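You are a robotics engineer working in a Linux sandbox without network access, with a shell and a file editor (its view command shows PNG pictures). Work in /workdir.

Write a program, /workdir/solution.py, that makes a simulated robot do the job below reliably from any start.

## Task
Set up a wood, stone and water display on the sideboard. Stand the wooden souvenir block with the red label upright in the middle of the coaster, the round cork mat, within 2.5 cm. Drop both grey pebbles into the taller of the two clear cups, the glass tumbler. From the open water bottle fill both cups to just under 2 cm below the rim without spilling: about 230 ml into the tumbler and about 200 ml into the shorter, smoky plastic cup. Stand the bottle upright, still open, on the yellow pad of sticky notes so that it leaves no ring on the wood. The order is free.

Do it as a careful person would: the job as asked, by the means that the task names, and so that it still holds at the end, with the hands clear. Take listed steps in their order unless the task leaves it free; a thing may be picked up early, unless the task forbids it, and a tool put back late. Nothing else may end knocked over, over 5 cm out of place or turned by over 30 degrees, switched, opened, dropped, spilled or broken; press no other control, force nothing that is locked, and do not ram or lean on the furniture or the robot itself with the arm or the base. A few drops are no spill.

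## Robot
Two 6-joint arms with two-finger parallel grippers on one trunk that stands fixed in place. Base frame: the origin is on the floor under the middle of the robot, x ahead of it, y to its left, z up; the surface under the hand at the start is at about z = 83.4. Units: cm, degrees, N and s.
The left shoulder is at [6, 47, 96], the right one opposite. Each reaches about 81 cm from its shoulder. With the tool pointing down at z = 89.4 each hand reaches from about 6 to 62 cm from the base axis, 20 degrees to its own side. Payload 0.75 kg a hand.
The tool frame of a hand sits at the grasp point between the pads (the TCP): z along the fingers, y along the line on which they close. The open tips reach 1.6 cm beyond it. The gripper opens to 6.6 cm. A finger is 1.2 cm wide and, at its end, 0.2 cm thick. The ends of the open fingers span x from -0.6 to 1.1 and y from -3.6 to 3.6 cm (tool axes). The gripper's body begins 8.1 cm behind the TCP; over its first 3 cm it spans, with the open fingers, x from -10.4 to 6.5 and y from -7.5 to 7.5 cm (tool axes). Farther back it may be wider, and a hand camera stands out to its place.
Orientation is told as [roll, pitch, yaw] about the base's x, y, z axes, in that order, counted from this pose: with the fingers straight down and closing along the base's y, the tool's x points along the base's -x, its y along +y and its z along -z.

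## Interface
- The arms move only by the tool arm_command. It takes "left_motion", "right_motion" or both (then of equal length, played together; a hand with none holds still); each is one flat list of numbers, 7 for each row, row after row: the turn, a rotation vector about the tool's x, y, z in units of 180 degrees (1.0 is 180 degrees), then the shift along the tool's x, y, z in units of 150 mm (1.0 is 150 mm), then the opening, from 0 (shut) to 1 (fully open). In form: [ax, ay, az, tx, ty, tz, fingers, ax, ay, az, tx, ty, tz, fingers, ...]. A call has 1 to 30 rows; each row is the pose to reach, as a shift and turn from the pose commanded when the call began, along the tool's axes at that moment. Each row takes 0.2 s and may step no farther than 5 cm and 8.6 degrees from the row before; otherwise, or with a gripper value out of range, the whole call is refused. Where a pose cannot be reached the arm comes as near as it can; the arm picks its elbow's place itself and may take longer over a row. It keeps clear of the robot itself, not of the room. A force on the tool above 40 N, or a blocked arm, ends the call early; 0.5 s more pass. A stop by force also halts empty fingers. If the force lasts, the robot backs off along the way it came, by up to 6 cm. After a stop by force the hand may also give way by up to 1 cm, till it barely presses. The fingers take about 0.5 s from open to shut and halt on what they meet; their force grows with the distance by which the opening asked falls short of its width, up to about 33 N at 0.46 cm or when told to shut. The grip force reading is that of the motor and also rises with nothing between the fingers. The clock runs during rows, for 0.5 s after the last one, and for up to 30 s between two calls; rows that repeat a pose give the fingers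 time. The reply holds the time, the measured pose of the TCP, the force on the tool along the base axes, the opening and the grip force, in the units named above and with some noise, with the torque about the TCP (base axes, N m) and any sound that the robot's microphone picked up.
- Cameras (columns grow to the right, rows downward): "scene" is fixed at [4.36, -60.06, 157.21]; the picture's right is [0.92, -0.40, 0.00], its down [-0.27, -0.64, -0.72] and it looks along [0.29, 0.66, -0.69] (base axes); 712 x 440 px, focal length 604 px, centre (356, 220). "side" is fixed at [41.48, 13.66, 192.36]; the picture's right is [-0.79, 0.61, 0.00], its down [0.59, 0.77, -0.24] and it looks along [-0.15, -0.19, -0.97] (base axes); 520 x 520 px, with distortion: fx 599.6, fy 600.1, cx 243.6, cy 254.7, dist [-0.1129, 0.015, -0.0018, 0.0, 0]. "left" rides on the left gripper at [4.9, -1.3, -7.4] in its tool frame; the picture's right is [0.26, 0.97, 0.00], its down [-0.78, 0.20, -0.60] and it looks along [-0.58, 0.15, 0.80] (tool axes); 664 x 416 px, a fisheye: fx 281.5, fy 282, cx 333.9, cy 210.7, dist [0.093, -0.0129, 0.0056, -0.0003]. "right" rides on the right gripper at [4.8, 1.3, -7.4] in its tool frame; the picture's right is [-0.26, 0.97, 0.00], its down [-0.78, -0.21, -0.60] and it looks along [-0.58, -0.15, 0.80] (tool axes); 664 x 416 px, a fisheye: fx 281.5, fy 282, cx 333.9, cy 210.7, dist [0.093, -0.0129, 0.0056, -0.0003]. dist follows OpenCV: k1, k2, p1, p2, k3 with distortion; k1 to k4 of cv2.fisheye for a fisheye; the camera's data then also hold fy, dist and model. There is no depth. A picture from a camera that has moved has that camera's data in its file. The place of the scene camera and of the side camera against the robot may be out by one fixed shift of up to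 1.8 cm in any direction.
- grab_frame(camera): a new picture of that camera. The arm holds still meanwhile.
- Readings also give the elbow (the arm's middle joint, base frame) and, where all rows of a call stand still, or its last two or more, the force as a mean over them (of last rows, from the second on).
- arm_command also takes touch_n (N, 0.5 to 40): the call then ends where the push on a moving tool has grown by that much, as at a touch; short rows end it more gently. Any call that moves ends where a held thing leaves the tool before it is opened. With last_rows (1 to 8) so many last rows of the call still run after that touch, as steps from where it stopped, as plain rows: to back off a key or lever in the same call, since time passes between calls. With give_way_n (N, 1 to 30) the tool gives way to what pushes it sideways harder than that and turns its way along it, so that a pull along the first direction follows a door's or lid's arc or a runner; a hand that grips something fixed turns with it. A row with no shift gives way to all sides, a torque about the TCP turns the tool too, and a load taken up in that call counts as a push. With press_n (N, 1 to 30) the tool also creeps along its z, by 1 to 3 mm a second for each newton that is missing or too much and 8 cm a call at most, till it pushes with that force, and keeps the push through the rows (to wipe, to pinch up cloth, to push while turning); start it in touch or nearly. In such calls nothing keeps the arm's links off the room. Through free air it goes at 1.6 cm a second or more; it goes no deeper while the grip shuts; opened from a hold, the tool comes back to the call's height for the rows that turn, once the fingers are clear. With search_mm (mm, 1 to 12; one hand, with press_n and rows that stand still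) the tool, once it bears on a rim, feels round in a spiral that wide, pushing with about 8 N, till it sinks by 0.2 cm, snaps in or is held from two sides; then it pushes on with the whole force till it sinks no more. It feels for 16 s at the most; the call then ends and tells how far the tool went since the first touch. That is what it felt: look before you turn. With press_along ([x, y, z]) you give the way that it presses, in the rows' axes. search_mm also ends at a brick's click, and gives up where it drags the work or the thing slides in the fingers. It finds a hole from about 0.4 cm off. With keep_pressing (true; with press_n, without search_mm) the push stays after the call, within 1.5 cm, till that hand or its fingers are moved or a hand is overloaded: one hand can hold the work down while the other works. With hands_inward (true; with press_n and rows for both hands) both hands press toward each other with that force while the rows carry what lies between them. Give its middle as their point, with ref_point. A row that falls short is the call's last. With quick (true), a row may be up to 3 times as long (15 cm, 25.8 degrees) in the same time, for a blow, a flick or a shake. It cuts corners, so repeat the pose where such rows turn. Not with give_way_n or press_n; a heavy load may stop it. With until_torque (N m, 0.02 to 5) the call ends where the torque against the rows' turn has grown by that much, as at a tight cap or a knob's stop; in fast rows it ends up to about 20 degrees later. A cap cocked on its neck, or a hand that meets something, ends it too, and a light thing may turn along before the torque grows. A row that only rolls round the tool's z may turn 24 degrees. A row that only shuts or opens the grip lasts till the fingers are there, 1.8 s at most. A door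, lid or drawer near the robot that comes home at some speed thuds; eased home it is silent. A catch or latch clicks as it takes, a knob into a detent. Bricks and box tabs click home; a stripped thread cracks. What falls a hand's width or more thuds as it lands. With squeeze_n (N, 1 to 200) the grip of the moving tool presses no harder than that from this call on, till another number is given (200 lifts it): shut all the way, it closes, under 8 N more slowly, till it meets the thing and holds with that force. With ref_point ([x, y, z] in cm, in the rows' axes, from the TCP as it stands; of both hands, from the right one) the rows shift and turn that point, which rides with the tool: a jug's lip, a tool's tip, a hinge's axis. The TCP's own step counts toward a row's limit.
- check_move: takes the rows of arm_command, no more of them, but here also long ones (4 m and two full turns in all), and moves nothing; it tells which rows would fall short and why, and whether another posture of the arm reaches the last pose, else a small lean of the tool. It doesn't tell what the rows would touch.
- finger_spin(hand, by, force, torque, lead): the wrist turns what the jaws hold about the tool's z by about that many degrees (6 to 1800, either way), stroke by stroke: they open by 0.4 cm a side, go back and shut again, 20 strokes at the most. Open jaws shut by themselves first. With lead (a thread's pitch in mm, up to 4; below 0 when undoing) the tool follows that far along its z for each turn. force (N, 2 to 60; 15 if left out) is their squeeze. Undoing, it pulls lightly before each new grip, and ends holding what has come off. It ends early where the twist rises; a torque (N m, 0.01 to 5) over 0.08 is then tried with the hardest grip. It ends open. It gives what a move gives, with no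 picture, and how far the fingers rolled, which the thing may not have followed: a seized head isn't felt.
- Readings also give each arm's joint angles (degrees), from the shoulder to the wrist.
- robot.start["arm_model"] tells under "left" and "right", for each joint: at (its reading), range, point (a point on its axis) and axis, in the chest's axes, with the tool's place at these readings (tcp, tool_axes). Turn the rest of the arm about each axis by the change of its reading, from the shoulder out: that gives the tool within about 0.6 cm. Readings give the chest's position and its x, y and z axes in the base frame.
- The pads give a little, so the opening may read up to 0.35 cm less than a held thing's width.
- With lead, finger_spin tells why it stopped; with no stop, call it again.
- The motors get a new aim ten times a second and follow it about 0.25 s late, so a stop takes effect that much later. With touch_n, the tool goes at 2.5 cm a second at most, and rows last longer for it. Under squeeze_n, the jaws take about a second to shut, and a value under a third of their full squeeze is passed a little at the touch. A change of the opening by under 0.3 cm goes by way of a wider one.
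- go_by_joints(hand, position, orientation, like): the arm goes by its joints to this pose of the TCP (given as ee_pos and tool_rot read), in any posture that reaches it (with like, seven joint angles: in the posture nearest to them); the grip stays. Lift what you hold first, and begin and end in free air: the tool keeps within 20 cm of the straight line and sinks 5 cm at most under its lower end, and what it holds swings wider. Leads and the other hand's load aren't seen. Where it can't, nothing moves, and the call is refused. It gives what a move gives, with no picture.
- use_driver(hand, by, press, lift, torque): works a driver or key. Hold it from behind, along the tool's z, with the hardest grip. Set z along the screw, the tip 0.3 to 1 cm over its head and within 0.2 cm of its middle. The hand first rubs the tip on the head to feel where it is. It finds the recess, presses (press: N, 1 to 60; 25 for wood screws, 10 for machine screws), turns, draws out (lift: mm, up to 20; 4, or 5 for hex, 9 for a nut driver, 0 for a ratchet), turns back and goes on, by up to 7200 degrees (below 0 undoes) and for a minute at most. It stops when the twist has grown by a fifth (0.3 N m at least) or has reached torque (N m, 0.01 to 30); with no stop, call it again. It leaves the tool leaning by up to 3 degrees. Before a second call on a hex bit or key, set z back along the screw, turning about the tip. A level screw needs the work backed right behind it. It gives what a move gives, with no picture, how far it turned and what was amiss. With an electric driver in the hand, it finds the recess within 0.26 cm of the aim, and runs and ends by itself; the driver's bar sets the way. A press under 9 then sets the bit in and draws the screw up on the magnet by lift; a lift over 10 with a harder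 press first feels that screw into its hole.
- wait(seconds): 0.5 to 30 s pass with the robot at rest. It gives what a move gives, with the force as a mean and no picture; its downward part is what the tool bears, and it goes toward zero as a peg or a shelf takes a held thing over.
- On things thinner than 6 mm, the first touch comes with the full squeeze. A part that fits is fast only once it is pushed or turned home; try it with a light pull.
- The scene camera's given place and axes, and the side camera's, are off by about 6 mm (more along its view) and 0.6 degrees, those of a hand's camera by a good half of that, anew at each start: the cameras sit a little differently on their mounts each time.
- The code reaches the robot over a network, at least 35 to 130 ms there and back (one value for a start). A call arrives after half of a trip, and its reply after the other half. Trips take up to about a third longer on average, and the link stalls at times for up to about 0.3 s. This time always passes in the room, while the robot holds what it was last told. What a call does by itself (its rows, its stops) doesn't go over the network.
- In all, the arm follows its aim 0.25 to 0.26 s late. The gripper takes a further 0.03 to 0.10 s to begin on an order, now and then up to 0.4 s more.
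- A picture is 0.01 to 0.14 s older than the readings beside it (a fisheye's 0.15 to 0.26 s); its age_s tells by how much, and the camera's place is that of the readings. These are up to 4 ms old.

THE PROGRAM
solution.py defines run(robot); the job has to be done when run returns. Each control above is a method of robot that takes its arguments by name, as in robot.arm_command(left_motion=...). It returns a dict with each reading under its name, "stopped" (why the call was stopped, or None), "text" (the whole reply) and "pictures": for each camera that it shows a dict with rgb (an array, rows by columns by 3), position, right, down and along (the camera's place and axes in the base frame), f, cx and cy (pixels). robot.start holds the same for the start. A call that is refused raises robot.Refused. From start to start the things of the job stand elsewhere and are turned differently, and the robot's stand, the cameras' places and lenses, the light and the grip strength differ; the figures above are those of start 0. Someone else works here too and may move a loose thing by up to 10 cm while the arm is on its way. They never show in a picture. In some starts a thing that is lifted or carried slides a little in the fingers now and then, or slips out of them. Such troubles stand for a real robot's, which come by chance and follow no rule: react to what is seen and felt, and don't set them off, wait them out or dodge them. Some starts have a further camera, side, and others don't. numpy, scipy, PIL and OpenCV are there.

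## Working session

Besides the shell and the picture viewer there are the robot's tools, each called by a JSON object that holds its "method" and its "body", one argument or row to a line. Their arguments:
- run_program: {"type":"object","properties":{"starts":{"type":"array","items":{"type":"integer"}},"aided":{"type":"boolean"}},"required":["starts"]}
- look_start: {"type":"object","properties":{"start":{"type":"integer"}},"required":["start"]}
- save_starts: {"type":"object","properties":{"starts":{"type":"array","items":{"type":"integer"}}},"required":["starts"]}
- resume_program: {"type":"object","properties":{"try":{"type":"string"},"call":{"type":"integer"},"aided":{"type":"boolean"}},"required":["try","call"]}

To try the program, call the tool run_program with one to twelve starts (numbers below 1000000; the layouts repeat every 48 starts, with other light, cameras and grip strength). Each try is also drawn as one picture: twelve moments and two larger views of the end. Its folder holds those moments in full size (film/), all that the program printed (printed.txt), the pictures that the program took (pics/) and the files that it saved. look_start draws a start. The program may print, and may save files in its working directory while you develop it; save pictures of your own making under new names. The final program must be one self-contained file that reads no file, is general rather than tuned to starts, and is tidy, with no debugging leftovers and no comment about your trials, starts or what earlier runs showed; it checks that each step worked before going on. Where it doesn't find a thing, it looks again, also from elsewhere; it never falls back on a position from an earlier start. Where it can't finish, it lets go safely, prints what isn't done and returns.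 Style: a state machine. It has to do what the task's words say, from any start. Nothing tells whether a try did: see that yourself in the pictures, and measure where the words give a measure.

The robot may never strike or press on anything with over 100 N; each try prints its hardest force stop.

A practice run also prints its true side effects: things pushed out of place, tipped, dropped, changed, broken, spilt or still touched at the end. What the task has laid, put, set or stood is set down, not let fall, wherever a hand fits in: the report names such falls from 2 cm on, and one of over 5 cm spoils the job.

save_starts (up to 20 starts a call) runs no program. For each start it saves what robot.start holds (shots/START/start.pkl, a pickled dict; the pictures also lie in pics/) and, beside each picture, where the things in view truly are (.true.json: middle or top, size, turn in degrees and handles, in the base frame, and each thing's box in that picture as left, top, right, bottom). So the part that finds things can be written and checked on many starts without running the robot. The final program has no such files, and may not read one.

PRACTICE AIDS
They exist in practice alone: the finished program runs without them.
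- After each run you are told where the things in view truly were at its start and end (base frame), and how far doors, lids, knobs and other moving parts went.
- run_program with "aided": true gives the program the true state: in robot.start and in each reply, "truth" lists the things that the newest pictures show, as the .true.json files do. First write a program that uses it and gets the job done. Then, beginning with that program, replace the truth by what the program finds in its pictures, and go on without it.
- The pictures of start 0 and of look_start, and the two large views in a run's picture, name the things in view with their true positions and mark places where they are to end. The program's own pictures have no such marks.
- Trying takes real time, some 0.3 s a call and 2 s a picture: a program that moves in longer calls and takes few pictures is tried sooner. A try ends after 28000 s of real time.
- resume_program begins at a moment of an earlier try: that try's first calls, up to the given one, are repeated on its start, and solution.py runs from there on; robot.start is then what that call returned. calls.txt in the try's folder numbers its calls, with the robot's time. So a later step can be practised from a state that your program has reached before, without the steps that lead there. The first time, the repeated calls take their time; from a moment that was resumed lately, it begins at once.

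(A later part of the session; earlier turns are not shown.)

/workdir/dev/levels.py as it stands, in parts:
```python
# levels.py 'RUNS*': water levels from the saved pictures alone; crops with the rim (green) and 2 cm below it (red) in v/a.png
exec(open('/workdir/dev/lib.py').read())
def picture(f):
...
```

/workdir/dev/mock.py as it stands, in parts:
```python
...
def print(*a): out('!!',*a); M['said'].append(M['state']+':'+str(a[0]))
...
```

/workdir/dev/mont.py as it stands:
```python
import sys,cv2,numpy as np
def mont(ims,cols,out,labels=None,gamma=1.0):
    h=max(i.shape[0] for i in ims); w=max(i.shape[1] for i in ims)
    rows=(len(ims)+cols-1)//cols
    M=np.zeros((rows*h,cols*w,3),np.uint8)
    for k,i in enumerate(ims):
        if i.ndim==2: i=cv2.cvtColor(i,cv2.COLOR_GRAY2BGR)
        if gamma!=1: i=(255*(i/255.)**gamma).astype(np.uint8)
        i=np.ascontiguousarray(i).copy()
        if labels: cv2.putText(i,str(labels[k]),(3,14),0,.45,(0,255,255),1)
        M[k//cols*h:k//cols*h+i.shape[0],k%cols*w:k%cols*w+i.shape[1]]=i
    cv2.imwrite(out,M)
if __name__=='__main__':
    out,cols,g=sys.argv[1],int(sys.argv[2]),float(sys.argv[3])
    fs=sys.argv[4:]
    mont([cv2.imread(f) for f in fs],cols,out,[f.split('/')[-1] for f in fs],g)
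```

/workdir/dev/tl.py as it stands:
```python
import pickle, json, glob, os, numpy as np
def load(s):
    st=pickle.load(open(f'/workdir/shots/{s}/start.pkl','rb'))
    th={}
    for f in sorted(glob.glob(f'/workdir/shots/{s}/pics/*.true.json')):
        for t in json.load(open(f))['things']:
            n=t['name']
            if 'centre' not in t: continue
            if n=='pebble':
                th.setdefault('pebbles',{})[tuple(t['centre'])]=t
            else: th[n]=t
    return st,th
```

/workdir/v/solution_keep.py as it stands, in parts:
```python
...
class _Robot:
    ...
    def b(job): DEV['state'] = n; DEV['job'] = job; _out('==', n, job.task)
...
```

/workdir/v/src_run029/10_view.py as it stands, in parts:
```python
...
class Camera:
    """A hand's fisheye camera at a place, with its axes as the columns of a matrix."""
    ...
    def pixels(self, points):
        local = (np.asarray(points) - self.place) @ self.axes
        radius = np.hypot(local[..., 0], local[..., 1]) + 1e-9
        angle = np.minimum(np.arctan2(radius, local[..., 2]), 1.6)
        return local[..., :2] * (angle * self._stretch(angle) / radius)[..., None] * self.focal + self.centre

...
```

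{"method": "run_program", "body": {
  "starts": [187,188,189,190,191,192,193,194]
}}

```text
start 187: the program ran to its end; ended at 418 s after 311 calls; force stops 0; side effects: none; picture: runs/029_start187/film.png
truly, at the start (base frame, cm): wooden souvenir block middle [32.0, 6.3, 89.7], turned -90.0 degrees; coaster top [31.4, 24.5, 84.0], turned 142.0 degrees; pebble middle [30.8, -15.3, 84.1], turned 146.0 degrees; tumbler middle [39.2, -6.4, 88.0], turned -74.0 degrees; pebble middle [43.8, -31.7, 84.1], turned -76.0 degrees; water bottle middle [35.3, -26.9, 94.1], turned -90.0 degrees; clear pen cup middle [53.8, -5.9, 87.2], turned -155.0 degrees; sticky notes middle [53.2, -25.0, 83.9], turned -110.0 degrees; camera middle [48.5, 18.1, 101.1], turned -90.0 degrees; brass trophy middle [50.0, 6.8, 93.1], turned -90.0 degrees; keepsake chest lid middle [50.4, 22.5, 95.4], turned to -0.0 degrees (shut 0.0, open 92.0); coaster middle [31.4, 24.5, 83.7], turned 142.0 degrees; keepsake chest middle [50.7, 22.5, 89.0], turned -90.0 degrees; keepsake chest drawer middle [48.6, 22.5, 85.7], slid to 0.0 (shut 0.0, open 9.0); lid middle [47.0, -37.3, 84.1], turned -90.0 degrees; sideboard drawer middle [39.1, 10.8, 73.6], slid to 0.0 (shut 0.0, open 19.5)
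truly, at the end (base frame, cm): wooden souvenir block middle [31.0, 24.4, 90.3], turned -90.0 degrees; coaster top [31.5, 24.5, 84.0], turned 143.0 degrees; pebble middle [39.4, -8.3, 85.2], turned -119.0 degrees; tumbler middle [39.2, -6.4, 88.0], turned -73.0 degrees; pebble middle [37.9, -6.8, 85.3], turned -20.0 degrees; water bottle middle [53.0, -25.3, 95.1], turned -87.0 degrees; clear pen cup middle [53.8, -5.9, 87.2], turned -155.0 degrees; sticky notes middle [53.2, -25.0, 83.9], turned -110.0 degrees; model ship middle [45.2, 63.0, 103.6], turned -90.0 degrees; forest picture block middle [39.5, 54.7, 87.4], turned -90.0 degrees; right light bar button middle [52.2, -54.3, 95.6], slid to -0.0 (shut 0.0, open 0.3); coaster middle [31.5, 24.5, 83.7], turned 143.0 degrees; lid middle [47.0, -37.3, 84.1], turned -90.0 degrees; camera middle [48.5, 18.1, 101.1], turned -90.0 degrees; keepsake chest lid middle [50.4, 22.5, 95.4], turned to -0.0 degrees (shut 0.0, open 92.0); keepsake chest middle [50.7, 22.5, 89.0], turned -90.0 degrees
truly, parts that move: keepsake chest lid turns from 0 (shut) to 92 (open) degrees: -0 at the start, -0 to -0 on the way, -0 at the end; keepsake chest drawer slides from 0 (shut) to 90 (open) mm: 0 at the start, 0 to 0 on the way, 0 at the end; sideboard drawer slides from 0 (shut) to 195 (open) mm: 0 at the start, 0 to 0 on the way, 0 at the end; right light bar button slides from 0 (shut) to 3 (open) mm: -0 at the start, -0 to -0 on the way, -0 at the end

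start 188: the program ran to its end; ended at 418 s after 313 calls; force stops 0; side effects: none; picture: runs/029_start188/film.png
truly, at the start (base frame, cm): wooden souvenir block middle [43.4, -4.7, 89.7], turned -90.0 degrees; coaster top [35.4, 19.6, 84.0], turned -89.0 degrees; pebble middle [35.2, -28.9, 84.1], turned -26.0 degrees; tumbler middle [35.3, -19.9, 88.0], turned -176.0 degrees; pebble middle [42.4, -20.2, 84.1], turned -148.0 degrees; water bottle middle [39.6, -36.7, 94.1], turned 127.0 degrees; clear pen cup middle [54.2, -19.9, 87.2], turned 155.0 degrees; sticky notes middle [53.5, -33.2, 83.9], turned -22.0 degrees; model ship middle [50.3, 57.9, 103.6], turned -90.0 degrees; forest picture block middle [44.5, 49.7, 87.4], turned -90.0 degrees; lid middle [48.6, -46.0, 84.1], turned -90.0 degrees; coaster middle [35.4, 19.6, 83.7], turned -89.0 degrees
truly, at the end (base frame, cm): wooden souvenir block middle [35.5, 19.1, 90.3], turned -90.0 degrees; coaster top [35.4, 19.6, 84.0], turned -90.0 degrees; pebble middle [36.1, -21.3, 85.2], turned 144.0 degrees; tumbler middle [35.3, -19.9, 88.0], turned -176.0 degrees; pebble middle [34.1, -18.8, 85.3], turned 63.0 degrees; water bottle middle [53.2, -33.3, 95.1], turned 134.0 degrees; clear pen cup middle [54.2, -19.9, 87.2], turned 155.0 degrees; sticky notes middle [53.5, -33.2, 83.9], turned -22.0 degrees; model ship middle [50.3, 57.9, 103.6], turned -90.0 degrees; forest picture block middle [44.5, 49.7, 87.4], turned -90.0 degrees; lid middle [48.6, -46.0, 84.1], turned -90.0 degrees; right light bar button middle [57.2, -59.3, 95.6], slid to -0.0 (shut 0.0, open 0.3); coaster middle [35.4, 19.6, 83.7], turned -90.0 degrees
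truly, parts that move: right light bar button slides from 0 (shut) to 3 (open) mm: -0 at the start, -0 to -0 on the way, -0 at the end; keepsake chest lid turns from 0 (shut) to 92 (open) degrees: -0 at the start, -0 to -0 on the way, -0 at the end; keepsake chest drawer slides from 0 (shut) to 90 (open) mm: 0 at the start, 0 to 0 on the way, 0 at the end; sideboard drawer slides from 0 (shut) to 195 (open) mm: 0 at the start, 0 to 0 on the way, 0 at the end

start 189: the program ran to its end; ended at 414 s after 316 calls; force stops 0; side effects: none; picture: runs/029_start189/film.png
truly, at the start (base frame, cm): wooden souvenir block middle [35.0, -6.0, 89.7], turned -90.0 degrees; coaster top [37.2, 21.9, 84.0], turned -173.0 degrees; pebble middle [36.2, -26.8, 84.1], turned 161.0 degrees; tumbler middle [34.2, -18.9, 88.0], turned 97.0 degrees; pebble middle [48.3, -19.3, 84.1], turned 175.0 degrees; water bottle middle [39.1, -36.8, 94.1], turned -5.0 degrees; clear pen cup middle [47.9, -7.0, 87.2], turned 177.0 degrees; sticky notes middle [49.1, -29.1, 83.9], turned 73.0 degrees; model ship middle [45.2, 58.0, 103.6], turned -90.0 degrees; forest picture block middle [39.5, 49.7, 87.4], turned -90.0 degrees; lid middle [47.0, -42.8, 84.1], turned -90.0 degrees; brass trophy middle [50.0, 1.3, 93.1], turned -90.0 degrees; coaster middle [37.2, 21.9, 83.7], turned -173.0 degrees; keepsake chest lid middle [50.4, 17.1, 95.4], turned to -0.0 degrees (shut 0.0, open 92.0); camera middle [48.5, 12.7, 101.1], turned -90.0 degrees; right light bar button middle [52.2, -59.3, 95.6], slid to -0.0 (shut 0.0, open 0.3)
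truly, at the end (base frame, cm): wooden souvenir block middle [37.2, 22.3, 90.3], turned -60.0 degrees; coaster top [37.3, 21.9, 84.0], turned -173.0 degrees; tumbler middle [34.2, -19.0, 88.0], turned 96.0 degrees; pebble middle [34.5, -18.9, 85.3], turned -169.0 degrees; water bottle middle [49.4, -29.1, 95.1], turned -40.0 degrees; clear pen cup middle [47.9, -7.0, 87.2], turned 177.0 degrees; sticky notes middle [49.1, -29.1, 83.9], turned 73.0 degrees; model ship middle [45.2, 58.0, 103.6], turned -90.0 degrees; forest picture block middle [39.5, 49.7, 87.4], turned -90.0 degrees; right light bar button middle [52.2, -59.3, 95.6], slid to -0.0 (shut 0.0, open 0.3); lid middle [47.0, -42.8, 84.1], turned -90.0 degrees; coaster middle [37.3, 21.9, 83.7], turned -173.0 degrees; keepsake chest lid middle [50.4, 17.1, 95.4], turned to -0.0 degrees (shut 0.0, open 92.0); camera middle [48.5, 12.7, 101.1], turned -90.0 degrees
truly, parts that move: keepsake chest lid turns from 0 (shut) to 92 (open) degrees: -0 at the start, -0 to -0 on the way, -0 at the end; right light bar button slides from 0 (shut) to 3 (open) mm: -0 at the start, -0 to -0 on the way, -0 at the end; keepsake chest drawer slides from 0 (shut) to 90 (open) mm: 0 at the start, 0 to 0 on the way, 0 at the end; sideboard drawer slides from 0 (shut) to 195 (open) mm: 0 at the start, 0 to 0 on the way, 0 at the end

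start 190: the program ran to its end; ended at 421 s after 324 calls; force stops 0; side effects: none; picture: runs/029_start190/film.png
truly, at the start (base frame, cm): wooden souvenir block middle [37.3, 4.3, 89.7], turned -90.0 degrees; coaster top [30.5, 21.7, 84.0], turned -26.0 degrees; pebble middle [34.5, -22.2, 84.1], turned -116.0 degrees; tumbler middle [32.4, -13.3, 88.0], turned -66.0 degrees; pebble middle [42.5, -24.7, 84.1], turned -49.0 degrees; water bottle middle [37.8, -34.9, 94.1], turned 61.0 degrees; clear pen cup middle [51.6, -6.0, 87.2], turned 105.0 degrees; sticky notes middle [51.2, -18.0, 83.9], turned 25.0 degrees; camera middle [48.5, 17.7, 101.1], turned -90.0 degrees; brass trophy middle [50.0, 6.4, 93.1], turned -90.0 degrees; keepsake chest lid middle [50.4, 22.1, 95.4], turned to -0.0 degrees (shut 0.0, open 92.0); coaster middle [30.5, 21.7, 83.7], turned -26.0 degrees; lid middle [47.0, -37.7, 84.1], turned -90.0 degrees; keepsake chest middle [50.7, 22.1, 89.0], turned -90.0 degrees; keepsake chest drawer middle [48.6, 22.1, 85.7], slid to 0.0 (shut 0.0, open 9.0); right light bar button middle [52.2, -54.3, 95.6], slid to -0.0 (shut 0.0, open 0.3)
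truly, at the end (base frame, cm): wooden souvenir block middle [30.3, 21.0, 90.3], turned -89.0 degrees; coaster top [30.5, 21.8, 84.0], turned -25.0 degrees; pebble middle [30.2, -13.5, 85.2], turned -86.0 degrees; tumbler middle [32.4, -13.3, 88.0], turned -66.0 degrees; pebble middle [33.5, -13.5, 85.3], turned -41.0 degrees; water bottle middle [50.9, -18.3, 95.1], turned 57.0 degrees; clear pen cup middle [51.6, -6.0, 87.2], turned 105.0 degrees; sticky notes middle [51.2, -18.0, 83.9], turned 25.0 degrees; model ship middle [45.3, 63.0, 103.6], turned -90.0 degrees; forest picture block middle [39.5, 54.7, 87.4], turned -90.0 degrees; right light bar button middle [52.2, -54.3, 95.6], slid to -0.0 (shut 0.0, open 0.3); lid middle [47.0, -37.7, 84.1], turned -90.0 degrees; camera middle [48.5, 17.7, 101.1], turned -90.0 degrees; coaster middle [30.5, 21.8, 83.7], turned -25.0 degrees; keepsake chest lid middle [50.4, 22.1, 95.4], turned to -0.0 degrees (shut 0.0, open 92.0)
truly, parts that move: keepsake chest lid turns from 0 (shut) to 92 (open) degrees: -0 at the start, -0 to -0 on the way, -0 at the end; keepsake chest drawer slides from 0 (shut) to 90 (open) mm: 0 at the start, 0 to 0 on the way, 0 at the end; right light bar button slides from 0 (shut) to 3 (open) mm: -0 at the start, -0 to -0 on the way, -0 at the end; sideboard drawer slides from 0 (shut) to 195 (open) mm: 0 at the start, 0 to 0 on the way, 0 at the end

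start 191: the program ran to its end; ended at 420 s after 320 calls; force stops 0; side effects: none; picture: runs/029_start191/film.png
truly, at the start (base frame, cm): wooden souvenir block middle [46.0, -2.3, 89.7], turned -90.0 degrees; coaster top [35.6, 17.8, 84.0], turned -18.0 degrees; pebble middle [34.8, -27.8, 84.1], turned 107.0 degrees; tumbler middle [35.5, -17.2, 88.0], turned -152.0 degrees; pebble middle [47.7, -22.4, 84.1], turned 71.0 degrees; water bottle middle [44.2, -41.8, 94.1], turned 6.0 degrees; clear pen cup middle [56.7, -14.0, 87.2], turned 85.0 degrees; sticky notes middle [57.0, -24.9, 83.9], turned 115.0 degrees; model ship middle [50.2, 58.0, 103.6], turned -90.0 degrees; forest picture block middle [44.5, 49.7, 87.4], turned -90.0 degrees; lid middle [52.0, -40.0, 84.1], turned -90.0 degrees; keepsake chest lid middle [55.4, 19.8, 95.4], turned to -0.0 degrees (shut 0.0, open 92.0); camera middle [53.5, 15.4, 101.1], turned -90.0 degrees; coaster middle [35.6, 17.8, 83.7], turned -18.0 degrees; brass trophy middle [55.0, 4.1, 93.1], turned -90.0 degrees
truly, at the end (base frame, cm): wooden souvenir block middle [35.7, 17.2, 90.3], turned -90.0 degrees; coaster top [35.6, 17.8, 84.0], turned -18.0 degrees; pebble middle [36.9, -17.2, 85.2], turned -33.0 degrees; tumbler middle [35.5, -17.2, 88.0], turned -151.0 degrees; pebble middle [33.7, -17.3, 85.3], turned -42.0 degrees; water bottle middle [57.0, -25.0, 95.1], turned 6.0 degrees; clear pen cup middle [56.7, -14.0, 87.2], turned 85.0 degrees; sticky notes middle [57.0, -24.9, 83.9], turned 115.0 degrees; model ship middle [50.2, 58.0, 103.6], turned -90.0 degrees; forest picture block middle [44.5, 49.7, 87.4], turned -90.0 degrees; right light bar button middle [57.2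, -59.3, 95.6], slid to -0.0 (shut 0.0, open 0.3); lid middle [52.0, -40.0, 84.1], turned -90.0 degrees; coaster middle [35.6, 17.8, 83.7], turned -18.0 degrees; camera middle [53.5, 15.4, 101.1], turned -90.0 degrees; keepsake chest lid middle [55.4, 19.8, 95.4], turned to -0.0 degrees (shut 0.0, open 92.0)
truly, parts that move: keepsake chest lid turns from 0 (shut) to 92 (open) degrees: -0 at the start, -0 to -0 on the way, -0 at the end; right light bar button slides from 0 (shut) to 3 (open) mm: -0 at the start, -0 to -0 on the way, -0 at the end; sideboard drawer slides from 0 (shut) to 195 (open) mm: 0 at the start, 0 to 0 on the way, 0 at the end; keepsake chest drawer slides from 0 (shut) to 90 (open) mm: 0 at the start, 0 to 0 on the way, 0 at the end

start 192: the program ran to its end; ended at 445 s after 338 calls; force stops 0; side effects: none; picture: runs/029_start192/film.png
truly, at the start (base frame, cm): wooden souvenir block middle [28.3, 3.5, 89.7], turned -90.0 degrees; coaster top [32.8, 19.7, 84.0], turned 27.0 degrees; pebble middle [36.8, -9.6, 84.1], turned 67.0 degrees; tumbler middle [29.6, -10.9, 88.0], turned 173.0 degrees; pebble middle [38.4, -14.3, 84.1], turned -53.0 degrees; water bottle middle [33.6, -28.8, 94.1], turned -57.0 degrees; clear pen cup middle [46.4, -8.8, 87.2], turned 2.0 degrees; sticky notes middle [47.6, -19.3, 83.9], turned 152.0 degrees; camera middle [48.5, 18.2, 101.1], turned -90.0 degrees; brass trophy middle [50.0, 6.9, 93.1], turned -90.0 degrees; coaster middle [32.8, 19.7, 83.7], turned 27.0 degrees; keepsake chest lid middle [50.4, 22.6, 95.4], turned to -0.0 degrees (shut 0.0, open 92.0); keepsake chest middle [50.7, 22.6, 89.0], turned -90.0 degrees; keepsake chest drawer middle [48.6,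 22.6, 85.7], slid to 0.0 (shut 0.0, open 9.0); lid middle [47.0, -37.2, 84.1], turned -90.0 degrees; sideboard drawer middle [39.1, 10.8, 73.6], slid to 0.0 (shut 0.0, open 19.5)
truly, at the end (base frame, cm): wooden souvenir block middle [32.8, 19.2, 90.3], turned -89.0 degrees; coaster top [32.9, 19.6, 84.0], turned 28.0 degrees; pebble middle [28.0, -10.7, 85.5], turned 44.0 degrees; tumbler middle [29.6, -10.9, 88.0], turned 174.0 degrees; pebble middle [30.0, -11.2, 85.3], turned -30.0 degrees; water bottle middle [47.6, -19.2, 95.1], turned -55.0 degrees; clear pen cup middle [46.4, -8.8, 87.2], turned 2.0 degrees; sticky notes middle [47.6, -19.3, 83.9], turned 152.0 degrees; model ship middle [45.2, 63.0, 103.6], turned -90.0 degrees; forest picture block middle [39.5, 54.7, 87.4], turned -90.0 degrees; right light bar button middle [52.2, -54.3, 95.6], slid to -0.0 (shut 0.0, open 0.3); camera middle [48.5, 18.2, 101.1], turned -90.0 degrees; lid middle [47.0, -37.2, 84.1], turned -90.0 degrees; keepsake chest lid middle [50.4, 22.6, 95.4], turned to -0.0 degrees (shut 0.0, open 92.0); coaster middle [32.9, 19.6, 83.7], turned 28.0 degrees; keepsake chest middle [50.7, 22.6, 89.0], turned -90.0 degrees
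truly, parts that move: keepsake chest lid turns from 0 (shut) to 92 (open) degrees: -0 at the start, -0 to -0 on the way, -0 at the end; keepsake chest drawer slides from 0 (shut) to 90 (open) mm: 0 at the start, 0 to 0 on the way, 0 at the end; sideboard drawer slides from 0 (shut) to 195 (open) mm: 0 at the start, 0 to 0 on the way, 0 at the end; right light bar button slides from 0 (shut) to 3 (open) mm: -0 at the start, -0 to -0 on the way, -0 at the end
Trouble: the pebble 2 is not where it was.

start 193: the program ran to its end; ended at 462 s after 345 calls; force stops 0; side effects: none; picture: runs/029_start193/film.png
truly, at the start (base frame, cm): wooden souvenir block middle [39.3, 2.9, 89.7], turned -90.0 degrees; coaster top [35.3, 36.4, 84.0], turned 91.0 degrees; pebble middle [35.3, -8.5, 84.1], turned -128.0 degrees; tumbler middle [29.7, -0.8, 88.0], turned 5.0 degrees; pebble middle [27.2, -12.1, 84.1], turned 69.0 degrees; water bottle middle [43.6, -18.6, 94.1], turned 90.0 degrees; clear pen cup middle [49.4, 4.0, 87.2], turned -73.0 degrees; sticky notes middle [54.9, -17.8, 83.9], turned -84.0 degrees; camera middle [48.5, 27.5, 101.1], turned -90.0 degrees; brass trophy middle [50.0, 16.1, 93.1], turned -90.0 degrees; keepsake chest lid middle [50.4, 31.9, 95.4], turned to -0.0 degrees (shut 0.0, open 92.0); lid middle [47.0, -28.0, 84.1], turned -90.0 degrees; coaster middle [35.3, 36.4, 83.7], turned 91.0 degrees; keepsake chest middle [50.7, 31.9, 89.0], turned -90.0 degrees; keepsake chest drawer middle [48.6, 31.9, 85.7], slid to 0.0 (shut 0.0, open 9.0); sideboard drawer middle [39.1, 15.8, 73.6], slid to 0.0 (shut 0.0, open 19.5)
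truly, at the end (base frame, cm): wooden souvenir block middle [35.8, 35.1, 90.3], turned -90.0 degrees; coaster top [35.4, 36.4, 84.0], turned 91.0 degrees; pebble middle [29.5, 0.8, 85.3], turned -53.0 degrees; tumbler middle [29.7, -0.8, 88.0], turned 5.0 degrees; pebble middle [27.4, -1.1, 85.4], turned 28.0 degrees; water bottle middle [54.7, -17.6, 95.1], turned 85.0 degrees; clear pen cup middle [49.4, 4.0, 87.2], turned -73.0 degrees; sticky notes middle [54.9, -17.8, 83.9], turned -84.0 degrees; right light bar button middle [52.2, -49.3, 95.6], slid to -0.0 (shut 0.0, open 0.3); camera middle [48.5, 27.5, 101.1], turned -90.0 degrees; model ship middle [45.2, 68.0, 103.6], turned -90.0 degrees; coaster middle [35.4, 36.4, 83.7], turned 91.0 degrees; keepsake chest lid middle [50.4, 31.9, 95.4], turned to -0.0 degrees (shut 0.0, open 92.0); forest picture block middle [39.5, 59.7, 87.4], turned -90.0 degrees; keepsake chest middle [50.7, 31.9, 89.0], turned -90.0 degrees; keepsake chest drawer middle [48.6, 31.9, 85.7], slid to 0.0 (shut 0.0, open 9.0)
truly, parts that move: keepsake chest lid turns from 0 (shut) to 92 (open) degrees: -0 at the start, -0 to -0 on the way, -0 at the end; keepsake chest drawer slides from 0 (shut) to 90 (open) mm: 0 at the start, 0 to 0 on the way, 0 at the end; sideboard drawer slides from 0 (shut) to 195 (open) mm: 0 at the start, 0 to 0 on the way, 0 at the end; right light bar button slides from 0 (shut) to 3 (open) mm: -0 at the start, -0 to -0 on the way, -0 at the end
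Trouble: the pebble 2 is not where it was.

start 194: the program ran to its end; ended at 418 s after 321 calls; force stops 0; side effects: none; picture: runs/029_start194/film.png
truly, at the start (base frame, cm): wooden souvenir block middle [37.5, -4.0, 89.7], turned -90.0 degrees; coaster top [31.8, 14.3, 84.0], turned 135.0 degrees; pebble middle [33.6, -25.3, 84.1], turned 179.0 degrees; tumbler middle [30.2, -15.6, 88.0], turned 93.0 degrees; pebble middle [50.9, -22.8, 84.1], turned 171.0 degrees; water bottle middle [41.0, -31.5, 94.1], turned 73.0 degrees; clear pen cup middle [47.6, -10.4, 87.2], turned -127.0 degrees; sticky notes middle [52.5, -34.8, 83.9], turned -63.0 degrees; right light bar button middle [52.2, -49.3, 95.6], slid to -0.0 (shut 0.0, open 0.3); model ship middle [45.3, 68.0, 103.6], turned -90.0 degrees; lid middle [47.0, -43.4, 84.1], turned -90.0 degrees; forest picture block middle [39.5, 59.7, 87.4], turned -90.0 degrees; keepsake chest lid middle [50.4, 16.4, 95.4], turned to -0.0 degrees (shut 0.0, open 92.0); camera middle [48.5, 12.0, 101.1], turned -90.0 degrees
truly, at the end (base frame, cm): wooden souvenir block middle [31.8, 13.1, 90.3], turned -89.0 degrees; coaster top [31.8, 14.4, 84.0], turned 135.0 degrees; pebble middle [30.6, -15.4, 85.2], turned 80.0 degrees; tumbler middle [30.2, -15.6, 88.0], turned 94.0 degrees; pebble middle [28.5, -14.7, 85.3], turned -97.0 degrees; water bottle middle [52.2, -34.7, 95.1], turned 74.0 degrees; clear pen cup middle [47.6, -10.4, 87.2], turned -127.0 degrees; sticky notes middle [52.5, -34.8, 83.9], turned -63.0 degrees; right light bar button middle [52.2, -49.3, 95.6], slid to -0.0 (shut 0.0, open 0.3); model ship middle [45.3, 68.0, 103.6], turned -90.0 degrees; forest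 picture block middle [39.5, 59.7, 87.4], turned -90.0 degrees; lid middle [47.0, -43.4, 84.1], turned -90.0 degrees; keepsake chest lid middle [50.4, 16.4, 95.4], turned to -0.0 degrees (shut 0.0, open 92.0); camera middle [48.5, 12.0, 101.1], turned -90.0 degrees; coaster middle [31.8, 14.4, 83.7], turned 135.0 degrees
truly, parts that move: right light bar button slides from 0 (shut) to 3 (open) mm: -0 at the start, -0 to -0 on the way, -0 at the end; keepsake chest lid turns from 0 (shut) to 92 (open) degrees: -0 at the start, -0 to -0 on the way, -0 at the end; keepsake chest drawer slides from 0 (shut) to 90 (open) mm: 0 at the start, 0 to 0 on the way, 0 at the end; sideboard drawer slides from 0 (shut) to 195 (open) mm: 0 at the start, 0 to 0 on the way, 0 at the end
```

```bash
cd /workdir
rm -f v/a.png; python dev/levels.py '029*'
```

```text
187   tumbler 1.80 below the rim, 234 ml (fit 0.60, ring 0.46)  cup 1.95 below the rim, 194 ml (fit 0.58, ring 0.78)
188   tumbler 1.60 below the rim, 243 ml (fit 0.54, ring 0.39)  cup 1.80 below the rim, 200 ml (fit 0.47, ring 0.74)
189   tumbler 1.95 below the rim, 228 ml (fit 0.59, ring 0.52)  cup 1.85 below the rim, 198 ml (fit 0.53, ring 0.65)
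190   tumbler 4.70 below the rim, 118 ml (fit 0.59, ring 0.32)  cup 1.85 below the rim, 198 ml (fit 0.57, ring 0.81)
191   tumbler 1.85 below the rim, 232 ml (fit 0.62, ring 0.30)  cup 2.10 below the rim, 188 ml (fit 0.47, ring 0.75)
192   tumbler 1.95 below the rim, 228 ml (fit 0.66, ring 0.31)  cup 1.85 below the rim, 198 ml (fit 0.46, ring 0.73)
193   tumbler 1.85 below the rim, 232 ml (fit 0.59, ring 0.41)  cup 1.80 below the rim, 200 ml (fit 0.51, ring 0.74)
194   tumbler 2.00 below the rim, 226 ml (fit 0.60, ring 0.50)  cup 1.95 below the rim, 194 ml (fit 0.50, ring 0.74)
```

View /workdir/v/a.png

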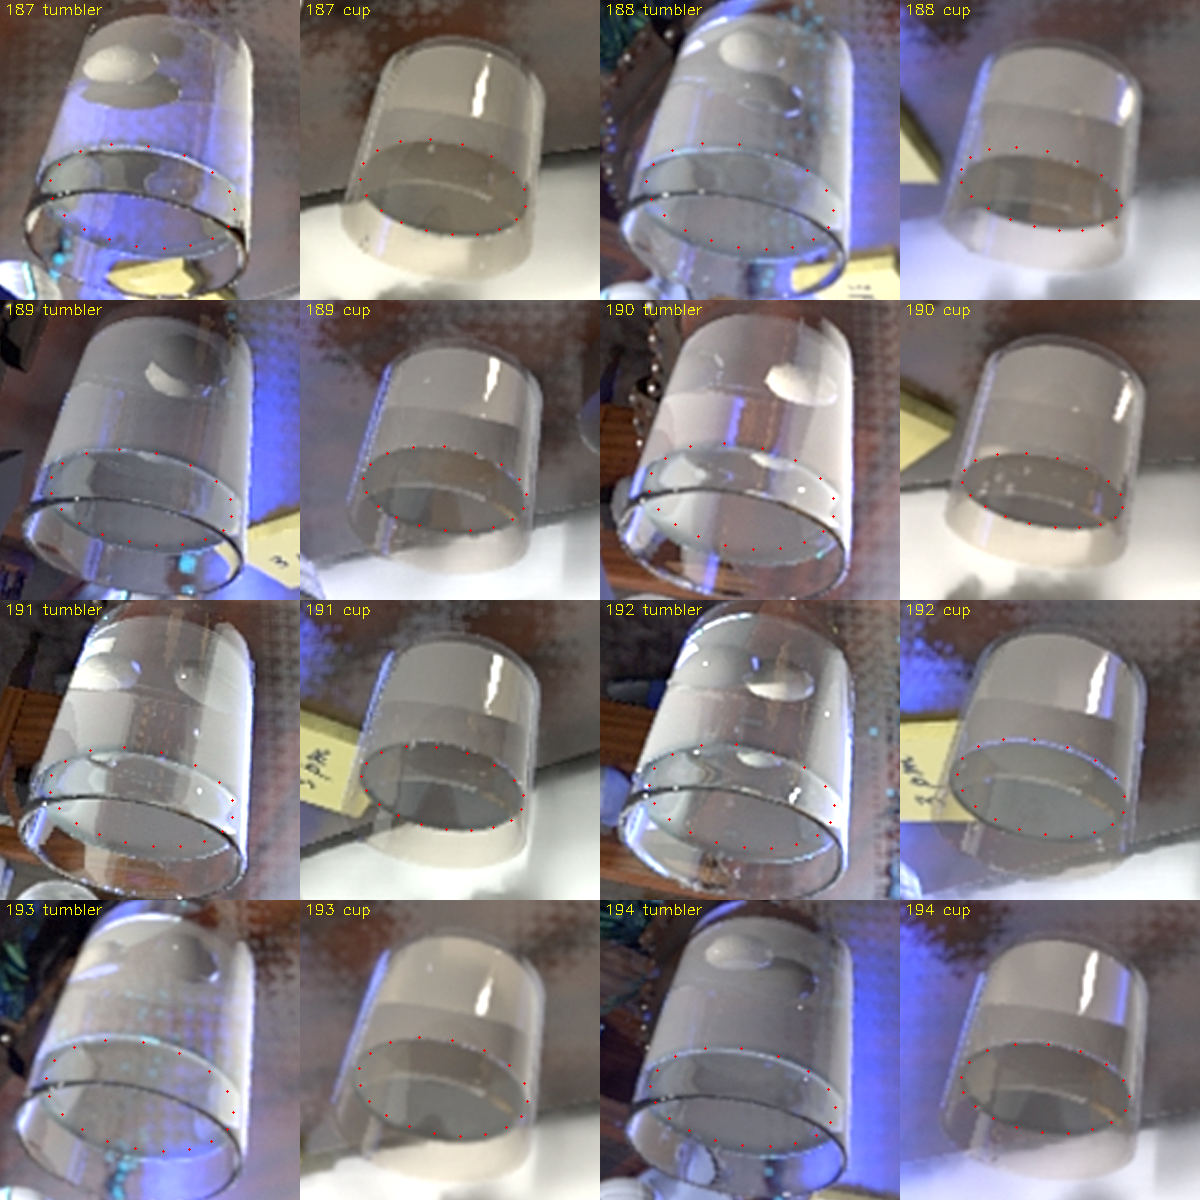

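```bash
cd /workdir && python - <<'E'
exec(open('/workdir/dev/lib.py').read())
T=[]
for f in sorted(glob.glob('runs/029_start189/pics/*_right.png')):
    j=json.load(open(f[:-4]+'.json')); j['rgb']=cv2.imread(f); c=Camera(j); p=np.array([34.2,-18.9,85.3])
    if np.hypot(*(c.place-p)[:2])<9 and c.place[2]<112:
        u=c.pixels(p); t=cv2.warpAffine(j['rgb'],np.array([[2,0,120-2*u[0]],[0,2,120-2*u[1]]]),(240,240)); t=(255*np.clip(t/np.percentile(t,99),0,1)**.8).astype(np.uint8); cv2.putText(t,f[-13:-10],(3,14),0,.5,(0,255,255)); T.append(t)
cv2.imwrite('v/b.png',np.hstack(T[-4:])); print(len(T))
E
```

```text
6
```

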